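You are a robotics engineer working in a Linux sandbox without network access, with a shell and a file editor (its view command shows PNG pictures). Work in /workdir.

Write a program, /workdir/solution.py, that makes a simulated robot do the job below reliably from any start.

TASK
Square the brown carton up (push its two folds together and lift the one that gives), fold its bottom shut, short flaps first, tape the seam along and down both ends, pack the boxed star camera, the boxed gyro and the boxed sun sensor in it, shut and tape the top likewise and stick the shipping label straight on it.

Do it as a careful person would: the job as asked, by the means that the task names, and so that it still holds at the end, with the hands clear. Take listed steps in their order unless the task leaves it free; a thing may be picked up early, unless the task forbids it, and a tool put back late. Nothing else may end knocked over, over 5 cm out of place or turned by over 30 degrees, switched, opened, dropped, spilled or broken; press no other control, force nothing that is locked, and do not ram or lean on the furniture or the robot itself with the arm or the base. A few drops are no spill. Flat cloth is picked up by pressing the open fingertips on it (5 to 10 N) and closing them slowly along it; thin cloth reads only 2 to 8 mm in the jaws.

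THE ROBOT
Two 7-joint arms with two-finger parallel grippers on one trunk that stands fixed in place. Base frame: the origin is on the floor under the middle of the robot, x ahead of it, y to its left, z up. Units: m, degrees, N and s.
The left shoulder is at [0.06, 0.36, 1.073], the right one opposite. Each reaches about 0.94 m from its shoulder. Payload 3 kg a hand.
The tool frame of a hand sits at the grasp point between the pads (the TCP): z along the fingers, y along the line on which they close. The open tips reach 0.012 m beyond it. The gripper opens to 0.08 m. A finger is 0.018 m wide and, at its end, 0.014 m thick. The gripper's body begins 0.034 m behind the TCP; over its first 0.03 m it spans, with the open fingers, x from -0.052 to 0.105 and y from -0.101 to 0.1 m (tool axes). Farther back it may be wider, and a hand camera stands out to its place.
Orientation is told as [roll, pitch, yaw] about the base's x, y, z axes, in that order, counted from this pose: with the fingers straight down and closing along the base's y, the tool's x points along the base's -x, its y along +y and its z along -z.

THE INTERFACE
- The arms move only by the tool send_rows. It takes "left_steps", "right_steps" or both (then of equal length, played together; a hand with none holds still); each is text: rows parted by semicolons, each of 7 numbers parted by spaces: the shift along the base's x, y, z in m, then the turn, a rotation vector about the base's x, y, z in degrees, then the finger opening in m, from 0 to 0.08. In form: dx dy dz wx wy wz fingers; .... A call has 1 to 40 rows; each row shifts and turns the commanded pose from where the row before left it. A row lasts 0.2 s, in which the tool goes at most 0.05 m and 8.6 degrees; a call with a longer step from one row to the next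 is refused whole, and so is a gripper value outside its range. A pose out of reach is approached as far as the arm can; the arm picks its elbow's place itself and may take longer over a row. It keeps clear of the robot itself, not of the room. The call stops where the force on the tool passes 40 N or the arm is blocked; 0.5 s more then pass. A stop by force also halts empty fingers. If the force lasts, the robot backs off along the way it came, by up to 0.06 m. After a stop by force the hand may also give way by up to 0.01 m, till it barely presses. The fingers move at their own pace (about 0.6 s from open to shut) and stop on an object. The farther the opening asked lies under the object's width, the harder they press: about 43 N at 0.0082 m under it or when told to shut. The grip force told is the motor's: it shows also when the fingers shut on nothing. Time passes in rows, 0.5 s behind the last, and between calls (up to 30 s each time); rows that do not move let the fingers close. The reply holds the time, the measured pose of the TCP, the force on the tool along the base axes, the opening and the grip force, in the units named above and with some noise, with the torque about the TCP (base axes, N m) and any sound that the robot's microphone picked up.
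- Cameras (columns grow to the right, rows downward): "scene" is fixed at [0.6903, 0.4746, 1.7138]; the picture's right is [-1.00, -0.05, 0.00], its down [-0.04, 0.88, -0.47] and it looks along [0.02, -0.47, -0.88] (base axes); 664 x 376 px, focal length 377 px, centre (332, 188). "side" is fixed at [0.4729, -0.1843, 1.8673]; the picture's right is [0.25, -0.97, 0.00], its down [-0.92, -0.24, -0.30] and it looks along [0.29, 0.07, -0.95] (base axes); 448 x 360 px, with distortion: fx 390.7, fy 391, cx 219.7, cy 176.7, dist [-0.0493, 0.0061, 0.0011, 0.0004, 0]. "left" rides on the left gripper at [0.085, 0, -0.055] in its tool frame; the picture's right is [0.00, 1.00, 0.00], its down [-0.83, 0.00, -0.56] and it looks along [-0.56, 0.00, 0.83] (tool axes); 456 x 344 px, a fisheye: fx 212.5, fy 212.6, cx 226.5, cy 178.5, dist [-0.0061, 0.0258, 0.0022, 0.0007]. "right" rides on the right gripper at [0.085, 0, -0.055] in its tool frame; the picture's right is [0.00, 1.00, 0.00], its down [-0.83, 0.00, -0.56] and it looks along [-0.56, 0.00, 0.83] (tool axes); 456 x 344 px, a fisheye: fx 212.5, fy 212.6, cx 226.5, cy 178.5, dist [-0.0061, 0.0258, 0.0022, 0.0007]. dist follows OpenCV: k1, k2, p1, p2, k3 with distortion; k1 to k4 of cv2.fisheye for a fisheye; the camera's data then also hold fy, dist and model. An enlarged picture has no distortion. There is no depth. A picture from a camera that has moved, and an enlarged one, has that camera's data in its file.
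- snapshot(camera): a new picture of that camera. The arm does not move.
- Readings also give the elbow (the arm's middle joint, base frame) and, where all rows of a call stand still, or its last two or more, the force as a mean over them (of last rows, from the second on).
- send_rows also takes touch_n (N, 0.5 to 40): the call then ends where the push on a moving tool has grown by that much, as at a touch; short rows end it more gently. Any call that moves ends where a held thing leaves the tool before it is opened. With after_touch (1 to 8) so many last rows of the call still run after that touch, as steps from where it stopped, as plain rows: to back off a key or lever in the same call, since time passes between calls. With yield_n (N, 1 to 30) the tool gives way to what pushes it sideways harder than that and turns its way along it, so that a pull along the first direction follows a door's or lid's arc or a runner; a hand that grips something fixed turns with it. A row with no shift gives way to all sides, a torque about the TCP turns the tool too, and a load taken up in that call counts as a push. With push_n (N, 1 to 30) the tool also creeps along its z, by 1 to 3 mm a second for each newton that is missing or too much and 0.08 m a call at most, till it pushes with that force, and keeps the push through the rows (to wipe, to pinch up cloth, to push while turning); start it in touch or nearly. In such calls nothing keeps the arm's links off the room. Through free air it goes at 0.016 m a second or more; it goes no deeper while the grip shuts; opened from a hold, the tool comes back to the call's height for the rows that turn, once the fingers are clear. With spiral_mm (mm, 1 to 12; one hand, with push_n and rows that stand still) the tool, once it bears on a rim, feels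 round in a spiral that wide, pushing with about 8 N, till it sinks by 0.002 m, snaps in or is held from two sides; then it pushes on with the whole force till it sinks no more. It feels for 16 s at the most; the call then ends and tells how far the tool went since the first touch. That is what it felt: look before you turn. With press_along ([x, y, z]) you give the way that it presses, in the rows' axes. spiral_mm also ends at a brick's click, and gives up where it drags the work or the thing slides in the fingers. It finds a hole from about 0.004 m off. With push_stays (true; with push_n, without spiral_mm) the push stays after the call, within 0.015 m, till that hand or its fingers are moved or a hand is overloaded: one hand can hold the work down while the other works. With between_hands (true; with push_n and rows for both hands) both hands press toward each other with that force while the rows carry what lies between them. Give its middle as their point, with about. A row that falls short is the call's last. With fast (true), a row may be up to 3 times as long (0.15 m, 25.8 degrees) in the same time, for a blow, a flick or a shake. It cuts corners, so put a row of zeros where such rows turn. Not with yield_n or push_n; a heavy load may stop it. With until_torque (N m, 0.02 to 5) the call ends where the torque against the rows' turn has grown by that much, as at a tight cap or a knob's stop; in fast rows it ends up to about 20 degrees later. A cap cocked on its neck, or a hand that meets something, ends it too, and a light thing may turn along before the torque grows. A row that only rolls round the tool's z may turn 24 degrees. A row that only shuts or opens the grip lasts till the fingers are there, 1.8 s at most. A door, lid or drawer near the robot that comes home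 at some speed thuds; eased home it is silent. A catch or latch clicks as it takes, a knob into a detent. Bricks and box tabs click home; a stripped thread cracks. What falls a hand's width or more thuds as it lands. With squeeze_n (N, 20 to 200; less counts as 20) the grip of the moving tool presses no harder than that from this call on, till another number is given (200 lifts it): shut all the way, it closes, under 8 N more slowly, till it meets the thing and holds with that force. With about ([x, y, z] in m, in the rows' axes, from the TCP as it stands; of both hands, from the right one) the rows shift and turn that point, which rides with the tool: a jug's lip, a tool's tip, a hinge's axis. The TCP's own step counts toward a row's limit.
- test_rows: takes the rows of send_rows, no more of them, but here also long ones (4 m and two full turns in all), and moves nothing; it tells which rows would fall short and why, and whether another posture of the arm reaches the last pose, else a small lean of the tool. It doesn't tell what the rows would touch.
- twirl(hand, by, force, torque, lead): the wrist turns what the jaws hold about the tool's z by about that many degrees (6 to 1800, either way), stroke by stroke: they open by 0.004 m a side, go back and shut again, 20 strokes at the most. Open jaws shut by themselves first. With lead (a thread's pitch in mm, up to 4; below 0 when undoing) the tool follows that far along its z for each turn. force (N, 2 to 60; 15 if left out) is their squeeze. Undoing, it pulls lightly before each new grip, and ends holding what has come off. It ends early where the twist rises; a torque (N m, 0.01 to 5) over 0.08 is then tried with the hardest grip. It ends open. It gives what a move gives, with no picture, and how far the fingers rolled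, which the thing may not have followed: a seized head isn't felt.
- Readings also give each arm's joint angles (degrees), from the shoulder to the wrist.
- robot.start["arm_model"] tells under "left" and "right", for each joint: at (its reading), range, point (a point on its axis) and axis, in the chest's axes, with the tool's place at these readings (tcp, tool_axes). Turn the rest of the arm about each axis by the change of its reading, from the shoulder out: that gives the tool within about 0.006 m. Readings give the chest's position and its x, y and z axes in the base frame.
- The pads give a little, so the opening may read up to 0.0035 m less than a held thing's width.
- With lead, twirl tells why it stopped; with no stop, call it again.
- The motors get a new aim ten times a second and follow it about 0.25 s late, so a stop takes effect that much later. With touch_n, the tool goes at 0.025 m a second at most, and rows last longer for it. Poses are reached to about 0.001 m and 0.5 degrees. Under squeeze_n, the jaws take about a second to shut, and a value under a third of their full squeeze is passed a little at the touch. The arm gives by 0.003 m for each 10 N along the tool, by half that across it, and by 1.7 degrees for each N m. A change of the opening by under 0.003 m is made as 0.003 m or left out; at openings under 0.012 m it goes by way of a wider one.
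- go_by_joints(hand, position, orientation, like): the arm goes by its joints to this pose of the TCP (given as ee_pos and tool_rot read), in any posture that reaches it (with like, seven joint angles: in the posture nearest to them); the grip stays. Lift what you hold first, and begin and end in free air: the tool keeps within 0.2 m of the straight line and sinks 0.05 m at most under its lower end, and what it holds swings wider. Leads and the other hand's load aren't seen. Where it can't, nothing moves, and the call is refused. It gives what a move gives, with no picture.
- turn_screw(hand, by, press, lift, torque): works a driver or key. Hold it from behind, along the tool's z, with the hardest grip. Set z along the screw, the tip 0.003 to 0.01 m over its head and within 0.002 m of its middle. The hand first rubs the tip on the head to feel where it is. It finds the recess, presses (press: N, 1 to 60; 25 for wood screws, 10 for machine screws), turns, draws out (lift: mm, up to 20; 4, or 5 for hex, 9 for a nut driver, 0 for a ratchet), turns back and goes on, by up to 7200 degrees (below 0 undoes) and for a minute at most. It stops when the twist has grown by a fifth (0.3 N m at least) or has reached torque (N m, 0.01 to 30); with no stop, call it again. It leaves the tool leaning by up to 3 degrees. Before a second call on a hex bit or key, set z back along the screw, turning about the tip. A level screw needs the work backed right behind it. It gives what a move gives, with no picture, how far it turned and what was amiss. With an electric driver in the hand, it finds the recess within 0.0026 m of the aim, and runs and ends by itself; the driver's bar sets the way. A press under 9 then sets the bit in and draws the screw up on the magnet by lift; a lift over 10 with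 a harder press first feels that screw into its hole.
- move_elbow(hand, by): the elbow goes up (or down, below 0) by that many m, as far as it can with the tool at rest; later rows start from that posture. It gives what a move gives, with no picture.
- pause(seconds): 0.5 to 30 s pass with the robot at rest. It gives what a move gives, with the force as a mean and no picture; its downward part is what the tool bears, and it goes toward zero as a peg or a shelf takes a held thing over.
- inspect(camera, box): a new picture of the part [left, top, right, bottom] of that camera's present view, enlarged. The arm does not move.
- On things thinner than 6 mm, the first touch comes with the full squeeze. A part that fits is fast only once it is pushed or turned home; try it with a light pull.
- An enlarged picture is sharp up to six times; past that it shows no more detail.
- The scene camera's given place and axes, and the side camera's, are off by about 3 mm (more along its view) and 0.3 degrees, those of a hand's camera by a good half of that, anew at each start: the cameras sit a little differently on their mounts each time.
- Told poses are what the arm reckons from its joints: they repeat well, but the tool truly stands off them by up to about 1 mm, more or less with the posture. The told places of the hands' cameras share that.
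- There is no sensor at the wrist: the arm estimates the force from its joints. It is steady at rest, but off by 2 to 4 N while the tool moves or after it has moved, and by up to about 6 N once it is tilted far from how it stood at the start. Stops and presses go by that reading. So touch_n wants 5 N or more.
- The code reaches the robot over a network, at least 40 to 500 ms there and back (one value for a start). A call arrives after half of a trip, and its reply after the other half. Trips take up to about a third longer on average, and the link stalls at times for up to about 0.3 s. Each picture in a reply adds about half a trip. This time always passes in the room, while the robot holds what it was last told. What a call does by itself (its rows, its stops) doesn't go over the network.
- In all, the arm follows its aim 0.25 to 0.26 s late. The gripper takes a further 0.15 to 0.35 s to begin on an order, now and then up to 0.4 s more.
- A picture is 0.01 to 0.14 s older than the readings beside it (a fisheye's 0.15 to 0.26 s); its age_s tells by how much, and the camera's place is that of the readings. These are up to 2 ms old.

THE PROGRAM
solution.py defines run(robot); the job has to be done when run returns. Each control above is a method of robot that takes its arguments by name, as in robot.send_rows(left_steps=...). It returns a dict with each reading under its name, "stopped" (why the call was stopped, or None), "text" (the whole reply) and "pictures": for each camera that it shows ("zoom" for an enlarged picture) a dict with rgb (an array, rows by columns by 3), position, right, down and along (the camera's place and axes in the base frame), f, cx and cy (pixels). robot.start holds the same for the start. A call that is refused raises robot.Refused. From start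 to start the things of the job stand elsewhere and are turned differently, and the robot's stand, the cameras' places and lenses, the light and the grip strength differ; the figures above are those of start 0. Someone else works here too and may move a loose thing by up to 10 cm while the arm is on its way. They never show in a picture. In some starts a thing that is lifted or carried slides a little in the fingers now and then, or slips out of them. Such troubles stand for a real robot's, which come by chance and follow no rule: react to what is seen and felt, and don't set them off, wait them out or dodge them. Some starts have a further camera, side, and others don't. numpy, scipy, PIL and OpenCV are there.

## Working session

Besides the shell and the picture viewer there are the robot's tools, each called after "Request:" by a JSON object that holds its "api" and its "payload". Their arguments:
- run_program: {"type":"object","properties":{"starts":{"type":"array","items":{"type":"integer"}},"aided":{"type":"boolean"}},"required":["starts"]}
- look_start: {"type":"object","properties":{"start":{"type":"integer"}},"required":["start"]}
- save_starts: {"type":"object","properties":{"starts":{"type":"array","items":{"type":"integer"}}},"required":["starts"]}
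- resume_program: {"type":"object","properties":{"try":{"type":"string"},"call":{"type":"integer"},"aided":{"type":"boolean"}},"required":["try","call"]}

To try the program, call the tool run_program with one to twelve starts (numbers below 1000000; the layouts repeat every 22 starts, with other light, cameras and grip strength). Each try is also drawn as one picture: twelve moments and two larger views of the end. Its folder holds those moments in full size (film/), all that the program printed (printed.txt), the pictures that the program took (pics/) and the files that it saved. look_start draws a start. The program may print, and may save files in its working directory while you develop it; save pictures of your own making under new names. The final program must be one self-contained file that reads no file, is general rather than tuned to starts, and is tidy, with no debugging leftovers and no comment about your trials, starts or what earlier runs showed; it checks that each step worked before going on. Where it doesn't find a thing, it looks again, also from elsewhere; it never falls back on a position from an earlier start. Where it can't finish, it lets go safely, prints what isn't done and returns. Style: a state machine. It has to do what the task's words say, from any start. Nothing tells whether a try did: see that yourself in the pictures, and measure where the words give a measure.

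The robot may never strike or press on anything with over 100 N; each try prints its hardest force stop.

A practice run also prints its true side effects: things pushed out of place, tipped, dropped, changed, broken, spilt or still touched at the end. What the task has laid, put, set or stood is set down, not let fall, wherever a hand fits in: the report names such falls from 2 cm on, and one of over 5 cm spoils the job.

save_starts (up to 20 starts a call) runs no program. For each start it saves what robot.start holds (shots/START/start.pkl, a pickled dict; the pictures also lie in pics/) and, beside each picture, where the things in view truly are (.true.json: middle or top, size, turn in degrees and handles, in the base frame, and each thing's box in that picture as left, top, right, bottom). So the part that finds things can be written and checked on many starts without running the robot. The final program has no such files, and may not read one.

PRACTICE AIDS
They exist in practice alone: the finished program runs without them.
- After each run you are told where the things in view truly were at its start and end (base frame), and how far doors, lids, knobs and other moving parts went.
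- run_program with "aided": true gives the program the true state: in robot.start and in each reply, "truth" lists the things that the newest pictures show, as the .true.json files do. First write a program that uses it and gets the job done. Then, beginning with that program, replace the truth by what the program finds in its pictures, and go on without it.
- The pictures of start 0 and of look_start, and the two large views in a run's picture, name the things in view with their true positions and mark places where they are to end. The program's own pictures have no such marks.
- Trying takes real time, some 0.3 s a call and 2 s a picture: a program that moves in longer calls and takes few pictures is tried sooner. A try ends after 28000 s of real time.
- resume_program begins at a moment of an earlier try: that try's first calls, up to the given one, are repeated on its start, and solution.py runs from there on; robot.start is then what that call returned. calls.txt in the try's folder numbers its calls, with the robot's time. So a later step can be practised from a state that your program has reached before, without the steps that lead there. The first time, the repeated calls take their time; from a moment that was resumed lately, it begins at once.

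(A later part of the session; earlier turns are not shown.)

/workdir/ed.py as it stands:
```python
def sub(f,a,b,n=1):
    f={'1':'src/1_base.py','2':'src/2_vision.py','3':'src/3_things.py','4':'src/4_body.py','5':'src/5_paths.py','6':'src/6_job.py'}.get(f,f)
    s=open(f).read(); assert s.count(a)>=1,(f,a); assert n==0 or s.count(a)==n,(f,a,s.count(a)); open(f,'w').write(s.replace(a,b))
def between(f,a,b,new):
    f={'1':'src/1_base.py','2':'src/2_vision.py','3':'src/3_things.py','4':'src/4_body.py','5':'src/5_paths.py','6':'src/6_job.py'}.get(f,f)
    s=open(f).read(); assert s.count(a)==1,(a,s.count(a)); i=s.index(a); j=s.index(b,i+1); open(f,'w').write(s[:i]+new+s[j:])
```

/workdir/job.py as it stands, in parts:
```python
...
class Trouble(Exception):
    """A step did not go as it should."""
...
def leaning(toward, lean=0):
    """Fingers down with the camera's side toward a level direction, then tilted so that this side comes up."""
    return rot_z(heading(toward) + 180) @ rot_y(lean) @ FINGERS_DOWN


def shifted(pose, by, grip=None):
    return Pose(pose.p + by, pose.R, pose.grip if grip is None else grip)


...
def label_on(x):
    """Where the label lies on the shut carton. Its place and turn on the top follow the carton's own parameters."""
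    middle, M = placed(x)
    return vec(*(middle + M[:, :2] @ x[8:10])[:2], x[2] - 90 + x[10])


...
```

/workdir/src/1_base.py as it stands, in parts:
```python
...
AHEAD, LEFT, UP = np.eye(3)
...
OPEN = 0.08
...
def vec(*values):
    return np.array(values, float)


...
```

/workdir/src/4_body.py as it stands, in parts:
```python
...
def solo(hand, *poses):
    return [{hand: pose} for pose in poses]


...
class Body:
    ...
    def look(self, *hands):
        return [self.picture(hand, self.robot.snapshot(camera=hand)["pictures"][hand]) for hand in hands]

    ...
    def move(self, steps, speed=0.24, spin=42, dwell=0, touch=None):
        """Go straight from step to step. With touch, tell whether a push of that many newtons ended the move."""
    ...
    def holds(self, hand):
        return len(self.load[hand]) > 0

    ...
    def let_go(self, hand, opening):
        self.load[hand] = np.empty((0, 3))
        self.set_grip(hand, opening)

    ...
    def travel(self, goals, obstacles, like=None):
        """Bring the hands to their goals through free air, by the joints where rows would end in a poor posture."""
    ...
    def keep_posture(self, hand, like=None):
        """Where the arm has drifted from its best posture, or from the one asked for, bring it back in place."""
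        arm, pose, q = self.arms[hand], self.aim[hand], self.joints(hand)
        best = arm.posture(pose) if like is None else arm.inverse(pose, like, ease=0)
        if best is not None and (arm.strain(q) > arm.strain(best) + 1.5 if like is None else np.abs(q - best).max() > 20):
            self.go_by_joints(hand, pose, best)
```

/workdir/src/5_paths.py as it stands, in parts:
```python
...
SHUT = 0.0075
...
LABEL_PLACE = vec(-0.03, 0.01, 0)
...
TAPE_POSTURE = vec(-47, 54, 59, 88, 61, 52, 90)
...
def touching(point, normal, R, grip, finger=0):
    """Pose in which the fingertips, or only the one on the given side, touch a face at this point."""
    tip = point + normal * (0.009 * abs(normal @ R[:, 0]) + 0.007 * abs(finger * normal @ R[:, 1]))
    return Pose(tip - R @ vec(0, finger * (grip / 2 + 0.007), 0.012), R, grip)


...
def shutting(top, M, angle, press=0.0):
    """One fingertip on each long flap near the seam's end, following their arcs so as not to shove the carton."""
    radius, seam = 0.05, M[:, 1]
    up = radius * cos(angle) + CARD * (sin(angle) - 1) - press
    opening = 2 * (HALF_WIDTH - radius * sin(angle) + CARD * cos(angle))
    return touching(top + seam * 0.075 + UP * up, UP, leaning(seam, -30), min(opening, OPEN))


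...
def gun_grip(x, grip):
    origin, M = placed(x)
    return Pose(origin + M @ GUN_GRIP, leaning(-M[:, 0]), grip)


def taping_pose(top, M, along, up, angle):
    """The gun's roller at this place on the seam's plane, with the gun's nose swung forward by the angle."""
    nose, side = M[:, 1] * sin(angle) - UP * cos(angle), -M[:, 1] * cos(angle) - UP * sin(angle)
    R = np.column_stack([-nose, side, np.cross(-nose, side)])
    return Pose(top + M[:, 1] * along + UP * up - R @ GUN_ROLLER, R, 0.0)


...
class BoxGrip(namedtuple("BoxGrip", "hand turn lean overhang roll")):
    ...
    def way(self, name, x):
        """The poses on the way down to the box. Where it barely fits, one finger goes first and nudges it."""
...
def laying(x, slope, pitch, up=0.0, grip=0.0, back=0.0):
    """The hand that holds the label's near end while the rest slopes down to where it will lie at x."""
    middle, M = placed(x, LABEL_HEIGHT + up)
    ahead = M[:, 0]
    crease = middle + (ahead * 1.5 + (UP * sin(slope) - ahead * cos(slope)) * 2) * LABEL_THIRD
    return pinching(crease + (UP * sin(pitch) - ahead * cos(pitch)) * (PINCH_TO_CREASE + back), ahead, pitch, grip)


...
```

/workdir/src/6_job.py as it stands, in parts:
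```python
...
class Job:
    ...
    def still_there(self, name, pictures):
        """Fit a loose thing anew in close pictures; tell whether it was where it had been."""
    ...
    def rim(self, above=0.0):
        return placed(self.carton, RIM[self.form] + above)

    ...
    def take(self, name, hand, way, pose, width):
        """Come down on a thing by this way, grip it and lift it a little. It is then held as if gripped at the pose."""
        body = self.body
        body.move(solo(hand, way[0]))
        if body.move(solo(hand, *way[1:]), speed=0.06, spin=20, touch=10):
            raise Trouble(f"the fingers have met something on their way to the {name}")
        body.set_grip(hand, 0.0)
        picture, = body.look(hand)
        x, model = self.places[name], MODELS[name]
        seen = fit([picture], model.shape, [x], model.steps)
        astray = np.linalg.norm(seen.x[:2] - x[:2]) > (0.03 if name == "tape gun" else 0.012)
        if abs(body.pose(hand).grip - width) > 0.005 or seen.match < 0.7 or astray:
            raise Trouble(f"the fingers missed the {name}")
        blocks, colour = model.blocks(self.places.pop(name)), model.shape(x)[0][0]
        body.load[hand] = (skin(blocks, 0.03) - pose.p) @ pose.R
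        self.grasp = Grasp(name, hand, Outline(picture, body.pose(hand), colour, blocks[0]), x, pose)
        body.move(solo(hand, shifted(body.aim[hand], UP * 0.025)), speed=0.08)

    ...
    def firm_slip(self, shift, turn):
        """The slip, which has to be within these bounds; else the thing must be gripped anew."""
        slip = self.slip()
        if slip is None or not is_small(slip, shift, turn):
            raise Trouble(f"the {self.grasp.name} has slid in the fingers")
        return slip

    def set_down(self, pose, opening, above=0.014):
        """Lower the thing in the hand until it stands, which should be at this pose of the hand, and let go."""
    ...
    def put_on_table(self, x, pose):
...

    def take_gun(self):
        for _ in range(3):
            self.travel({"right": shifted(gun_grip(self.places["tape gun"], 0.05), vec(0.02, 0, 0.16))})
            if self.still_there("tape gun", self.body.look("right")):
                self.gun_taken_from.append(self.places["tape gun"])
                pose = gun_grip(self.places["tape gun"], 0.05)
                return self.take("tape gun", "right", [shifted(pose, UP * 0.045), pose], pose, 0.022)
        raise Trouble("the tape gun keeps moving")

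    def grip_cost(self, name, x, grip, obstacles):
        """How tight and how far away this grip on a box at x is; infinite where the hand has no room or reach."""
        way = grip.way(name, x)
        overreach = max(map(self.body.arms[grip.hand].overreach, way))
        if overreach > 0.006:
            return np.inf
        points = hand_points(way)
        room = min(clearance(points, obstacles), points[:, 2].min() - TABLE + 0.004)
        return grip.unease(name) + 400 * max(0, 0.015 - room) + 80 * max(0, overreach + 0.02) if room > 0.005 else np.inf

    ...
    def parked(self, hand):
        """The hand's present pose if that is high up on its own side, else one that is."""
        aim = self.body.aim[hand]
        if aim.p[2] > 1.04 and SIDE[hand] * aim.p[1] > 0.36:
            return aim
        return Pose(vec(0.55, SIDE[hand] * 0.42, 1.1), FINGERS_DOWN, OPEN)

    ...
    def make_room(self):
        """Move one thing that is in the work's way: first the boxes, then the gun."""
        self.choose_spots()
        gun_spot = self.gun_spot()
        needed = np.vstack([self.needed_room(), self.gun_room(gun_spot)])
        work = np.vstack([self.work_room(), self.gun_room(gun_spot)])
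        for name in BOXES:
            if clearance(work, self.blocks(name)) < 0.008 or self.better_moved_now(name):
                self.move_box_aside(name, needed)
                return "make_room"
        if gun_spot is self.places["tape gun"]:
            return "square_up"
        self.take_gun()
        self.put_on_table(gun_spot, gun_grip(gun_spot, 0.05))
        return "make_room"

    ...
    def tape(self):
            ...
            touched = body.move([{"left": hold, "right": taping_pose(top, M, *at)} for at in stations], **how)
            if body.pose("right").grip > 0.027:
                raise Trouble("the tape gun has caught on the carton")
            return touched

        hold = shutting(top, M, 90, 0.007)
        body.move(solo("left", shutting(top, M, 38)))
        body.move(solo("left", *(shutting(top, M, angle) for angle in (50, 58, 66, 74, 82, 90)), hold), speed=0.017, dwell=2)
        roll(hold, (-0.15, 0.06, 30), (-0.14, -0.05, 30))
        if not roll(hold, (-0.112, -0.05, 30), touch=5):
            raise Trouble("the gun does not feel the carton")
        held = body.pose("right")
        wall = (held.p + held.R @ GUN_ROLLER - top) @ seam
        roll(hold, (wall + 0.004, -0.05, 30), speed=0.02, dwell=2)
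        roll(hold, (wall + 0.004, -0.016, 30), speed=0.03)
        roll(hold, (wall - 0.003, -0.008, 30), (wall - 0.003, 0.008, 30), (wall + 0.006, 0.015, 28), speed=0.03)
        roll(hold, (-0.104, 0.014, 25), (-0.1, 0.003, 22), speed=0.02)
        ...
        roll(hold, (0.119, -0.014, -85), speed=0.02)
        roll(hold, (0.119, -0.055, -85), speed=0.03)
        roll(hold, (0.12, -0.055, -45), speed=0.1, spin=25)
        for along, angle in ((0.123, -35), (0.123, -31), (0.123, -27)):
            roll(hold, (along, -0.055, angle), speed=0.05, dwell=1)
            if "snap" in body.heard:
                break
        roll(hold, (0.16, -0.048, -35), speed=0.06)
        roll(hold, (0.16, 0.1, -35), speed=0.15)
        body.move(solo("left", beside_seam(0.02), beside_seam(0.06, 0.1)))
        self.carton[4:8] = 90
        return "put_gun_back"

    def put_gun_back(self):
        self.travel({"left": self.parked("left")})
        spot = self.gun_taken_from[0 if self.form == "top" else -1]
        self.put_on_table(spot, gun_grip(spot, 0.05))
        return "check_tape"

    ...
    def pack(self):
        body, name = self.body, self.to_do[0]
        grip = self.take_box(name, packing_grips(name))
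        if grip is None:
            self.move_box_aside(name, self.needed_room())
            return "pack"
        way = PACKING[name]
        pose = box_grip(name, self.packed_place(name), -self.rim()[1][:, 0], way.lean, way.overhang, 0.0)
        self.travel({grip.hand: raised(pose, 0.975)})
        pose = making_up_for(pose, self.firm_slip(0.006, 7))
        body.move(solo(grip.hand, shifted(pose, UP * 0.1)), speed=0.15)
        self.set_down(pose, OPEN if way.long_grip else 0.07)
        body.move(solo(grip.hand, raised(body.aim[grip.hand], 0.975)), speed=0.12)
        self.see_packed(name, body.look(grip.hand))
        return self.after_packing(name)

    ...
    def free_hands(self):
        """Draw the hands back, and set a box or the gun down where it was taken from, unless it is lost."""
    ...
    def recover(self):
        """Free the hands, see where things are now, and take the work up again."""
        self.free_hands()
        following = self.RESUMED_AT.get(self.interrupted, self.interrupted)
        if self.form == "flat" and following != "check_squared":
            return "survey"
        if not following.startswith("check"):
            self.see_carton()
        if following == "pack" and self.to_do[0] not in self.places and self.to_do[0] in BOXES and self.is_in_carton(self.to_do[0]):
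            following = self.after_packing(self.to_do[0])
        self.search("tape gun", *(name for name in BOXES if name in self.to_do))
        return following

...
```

```bash
cd /workdir && python3 - <<'E'
from ed import *
between('6','    def take_gun(self):','    def grip_cost(','''    def reach_for_gun(self):
        for _ in range(3):
            self.travel({"right": shifted(gun_grip(self.places["tape gun"], 0.05), vec(0.02, 0, 0.16))})
            if self.still_there("tape gun", self.body.look("right")):
                return
        raise Trouble("the tape gun keeps moving")

    def take_gun(self):
        self.gun_taken_from.append(self.places["tape gun"])
        pose = gun_grip(self.places["tape gun"], 0.05)
        self.take("tape gun", "right", [shifted(pose, UP * 0.045), pose], pose, 0.022)

''')
sub('6','''        self.take_gun()
        self.put_on_table(gun_spot''','''        self.reach_for_gun()
        self.take_gun()
        self.put_on_table(gun_spot''')
between('6','''        body = self.body
        self.take_gun()
        top, M''','''        roll(hold, (-0.15, 0.06, 30)''','''        body, (top, M) = self.body, self.rim(SHUT)
        across, seam = M[:, 0], M[:, 1]

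        def beside_seam(up, out=0.0):
            return touching(top + across * (0.055 + out) + seam * 0.032 + UP * up, UP, leaning(across, -40), OPEN)

        def roll(hold, *stations, **how):
            touched = body.move([{"left": hold, "right": taping_pose(top, M, *at)} for at in stations], **how)
            if body.pose("right").grip > 0.027:
                raise Trouble("the tape gun has caught on the carton")
            return touched

        self.reach_for_gun()
        hold = shutting(top, M, 90, 0.007)
        self.travel({"left": shifted(shutting(top, M, 45), UP * 0.08)})
        body.move(solo("left", shutting(top, M, 38)))
        body.move(solo("left", *(shutting(top, M, angle) for angle in (50, 58, 66, 74, 82, 90)), hold), speed=0.017, dwell=2)
        self.take_gun()
        self.travel({"right": taping_pose(top - across * 0.15, M, -0.1, 0.1, 30)})
        body.keep_posture("right", TAPE_POSTURE)
        self.firm_slip(0.004, 2.5)
''')
sub('6','''        roll(hold, (0.16, 0.1, -35), speed=0.15)
        body.move(solo("left", beside_seam(0.02), beside_seam(0.06, 0.1)))
''','''        roll(beside_seam(0.03), (0.16, 0.1, -35), speed=0.15)
        body.move([{"left": beside_seam(0.09, 0.15), "right": taping_pose(top - across * 0.2, M, 0.06, 0.1, -35)}])
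''')
sub('6','''        self.travel({"left": self.parked("left")})
        spot = self.gun_taken_from''','''        spot = self.gun_taken_from''')
sub('6','''                self.free_hands()
                self.travel({hand: self.parked''','''                self.free_hands()
                if self.body.holds("left"):
                    self.travel({"left": laying(label_on(np.r_[self.carton, LABEL_PLACE]), 48, 38, 0.01)})
                    self.body.let_go("left", 0.03)
                self.travel({hand: self.parked''')
sub('6','''        self.set_down(pose, OPEN if way.long_grip else 0.07)''','''        self.set_down(pose, OPEN if way.long_grip else 0.07, 0.028)''')
E
cat mall.sh; bash mall.sh | grep -v "joints?"
```

```text
./build.sh; (python3 mock.py 0 1 2 3 4 5 6 7 8 9 10 > m1.txt 2>&1 &  python3 mock.py 11 12 13 14 15 16 17 18 19 20 21 > m2.txt 2>&1; wait); cat m1.txt m2.txt | cut -c1-330
0 last finish y 0.02 -0.03 0.02 t 684 cpu 11 gyro:l0 (0.58 0.38 0) sun :l0 (0.70 0.48 270) tape:r0 (0.77 -0.38 0) tape:r0 (0.77 -0.38 0) gyro:l28 sun :l28 star:r12 tape:r0 (0.76 -0.35 -7) {'take_label': 2}
1 last finish y 0.02 0.0 0.02 t 657 cpu 8 tape:r0 (0.71 -0.36 0) tape:r0 (0.71 -0.36 0) gyro:l28 sun :l28 star:r12 tape:r0 (0.70 -0.21 4) {'pack': 6, 'take_label': 2}
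2 last finish y 0.02 -0.04 0.02 t 664 cpu 8 star:r-10 (0.66 -0.45 45) tape:r0 (0.80 -0.32 0) tape:r0 (0.80 -0.32 0) gyro:l28 sun :l28 star:r12 tape:r0 (0.76 -0.26 8) {'tape': -7, 'take_label': 2}
3 last finish y 0.02 0.0 0.02 t 670 cpu 8 star:r0 (0.66 -0.45 225) tape:r0 (0.80 -0.32 0) tape:r0 (0.80 -0.32 0) gyro:l28 sun :l28 star:r12 tape:r0 (0.81 -0.23 2) {'take_label': 2}
4 last finish y 0.02 -0.03 0.02 t 666 cpu 9 gyro:l0R (0.58 0.55 135) tape:r0 (0.71 -0.36 0) tape:r0 (0.71 -0.36 0) gyro:l28 sun :l28 star:r12 tape:r0 (0.71 -0.31 8) {'take_label': 2}
5 last finish y 0.02 -0.05 0.02 t 693 cpu 11 gyro:l0R (0.58 0.48 135) sun :l10 (0.74 0.55 225) tape:r0 (0.80 -0.38 0) tape:r0 (0.80 -0.38 0) gyro:l28 sun :l28 star:r12 tape:r0 (0.72 -0.36 6) {'tape': 5, 'take_label': 2}
6 last finish y 0.02 -0.02 0.02 t 695 cpu 10 sun :l40 (0.62 0.48 45) tape:r0 (0.80 -0.46 0) tape:r0 (0.80 -0.46 0) gyro:l28 sun :l28 star:r12 tape:r0 (0.75 -0.25 5) {'take_label': 2}
7 last finish y 0.02 -0.03 0.02 t 670 cpu 10 gyro:l-10L (0.70 0.45 225) tape:r0 (0.80 -0.32 0) tape:r0 (0.80 -0.32 0) gyro:l28 sun :l28 star:r12 tape:r0 (0.80 -0.24 27) {'take_label': 2}
8 last finish y 0.02 -0.03 0.02 t 669 cpu 9 sun :l0 (0.74 0.55 0) tape:r0 (0.80 -0.32 0) tape:r0 (0.80 -0.32 0) gyro:l28 sun :l28 star:r12 tape:r0 (0.74 -0.25 16) {'take_label': 2}
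9 last finish y 0.02 0.03 0.02 t 721 cpu 10 gyro:l0 (0.66 0.41 180) sun :l-20 (0.66 0.55 180) tape:r0 (0.80 -0.48 0) star:r0 (0.58 -0.41 0) tape:r0 (0.80 -0.48 0) gyro:l28 sun :l28 star:r12 tape:r0 (0.70 -0.21 0) {'take_label': 2}
10 last finish y 0.02 0.01 0.02 t 666 cpu 8 star:r0 (0.78 -0.55 45) tape:r0 (0.80 -0.32 0) tape:r0 (0.80 -0.32 0) gyro:l28 sun :l28 star:r12 tape:r0 (0.78 -0.21 5) {'square_up': 8, 'take_label': 2}
11 last finish y 0.02 -0.02 0.02 t 696 cpu 11 gyro:l0R (0.66 0.41 0) sun :l40 (0.66 0.55 270) tape:r0 (0.80 -0.32 0) tape:r0 (0.80 -0.32 0) gyro:l28 sun :l28 star:r12 tape:r0 (0.75 -0.25 5) {'take_label': 2}
12 last finish y 0.02 -0.03 0.02 t 674 cpu 9 gyro:l0 (0.74 0.38 0) tape:r0 (0.80 -0.32 0) tape:r0 (0.80 -0.32 0) gyro:l28 sun :l28 star:r12 tape:r0 (0.73 -0.26 5) {'take_label': 2}
13 last finish y 0.02 -0.03 0.02 t 687 cpu 11 gyro:l0R (0.70 0.45 0) sun :l0 (0.58 0.55 225) tape:r0 (0.80 -0.32 0) tape:r0 (0.80 -0.32 0) gyro:l28 sun :l28 star:r12 tape:r0 (0.78 -0.27 12) {'take_label': 2}
14 last finish y -0.05 -0.03 -0.05 t 694 cpu 10 gyro:l-10 (0.58 0.31 180) sun :r-20 (0.62 -0.52 180) tape:r0 (0.80 -0.40 0) tape:r0 (0.80 -0.40 0) gyro:l28 sun :r28 star:r12 tape:r0 (0.76 -0.34 -10) {'take_label': 2}
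15 last finish y 0.02 -0.03 0.02 t 669 cpu 9 gyro:l0 (0.58 0.38 135) sun :l20 (0.66 0.48 225) tape:r0 (0.84 -0.34 -12) gyro:l28 sun :l28 star:r12 tape:r0 (0.84 -0.34 -12) {'take_label': 2}
16 last finish y 0.02 -0.01 0.02 t 686 cpu 10 gyro:l0 (0.70 0.48 0) star:r0 (0.78 -0.55 225) tape:r0 (0.80 -0.32 0) tape:r0 (0.80 -0.32 0) gyro:l28 sun :l28 star:r12 tape:r0 (0.75 -0.24 10) {'take_label': 2}
17 last finish y 0.02 -0.03 0.02 t 706 cpu 9 gyro:r40L (0.58 -0.45 45) sun :l0 (0.78 0.34 270) tape:r0 (0.87 -0.46 -10) gyro:r28 sun :l28 star:r12 tape:r0 (0.87 -0.46 -10) {'take_label': 2}
18 last finish y 0.02 -0.03 0.02 t 651 cpu 7 tape:r0 (0.80 -0.32 0) tape:r0 (0.80 -0.32 0) gyro:l28 sun :l28 star:r12 tape:r0 (0.74 -0.27 4) {'pack': 7, 'take_label': 2}
19 last finish y 0.02 -0.03 0.02 t 718 cpu 11 gyro:l0 (0.70 0.41 0) sun :l0R (0.78 0.55 90) star:r-30 (0.78 -0.58 0) tape:r0 (0.74 -0.40 0) tape:r0 (0.74 -0.40 0) gyro:l28 sun :l28 star:r12 tape:r0 (0.74 -0.36 -4) {'make_room': 8, 'take_label': 2}
20 last finish y 0.02 0.01 0.02 t 700 cpu 10 gyro:l40 (0.58 0.58 135) tape:r0 (0.80 -0.32 0) tape:r0 (0.80 -0.32 0) gyro:l28 sun :l28 star:r12 tape:r0 (0.77 -0.21 12) {'take_label': 2}
21 last finish y 0.02 -0.02 0.02 t 680 cpu 9 sun :l40 (0.58 0.48 225) tape:r0 (0.80 -0.32 0) tape:r0 (0.80 -0.32 0) gyro:l28 sun :l28 star:r12 tape:r0 (0.80 -0.23 20) {'take_label': 2}
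```

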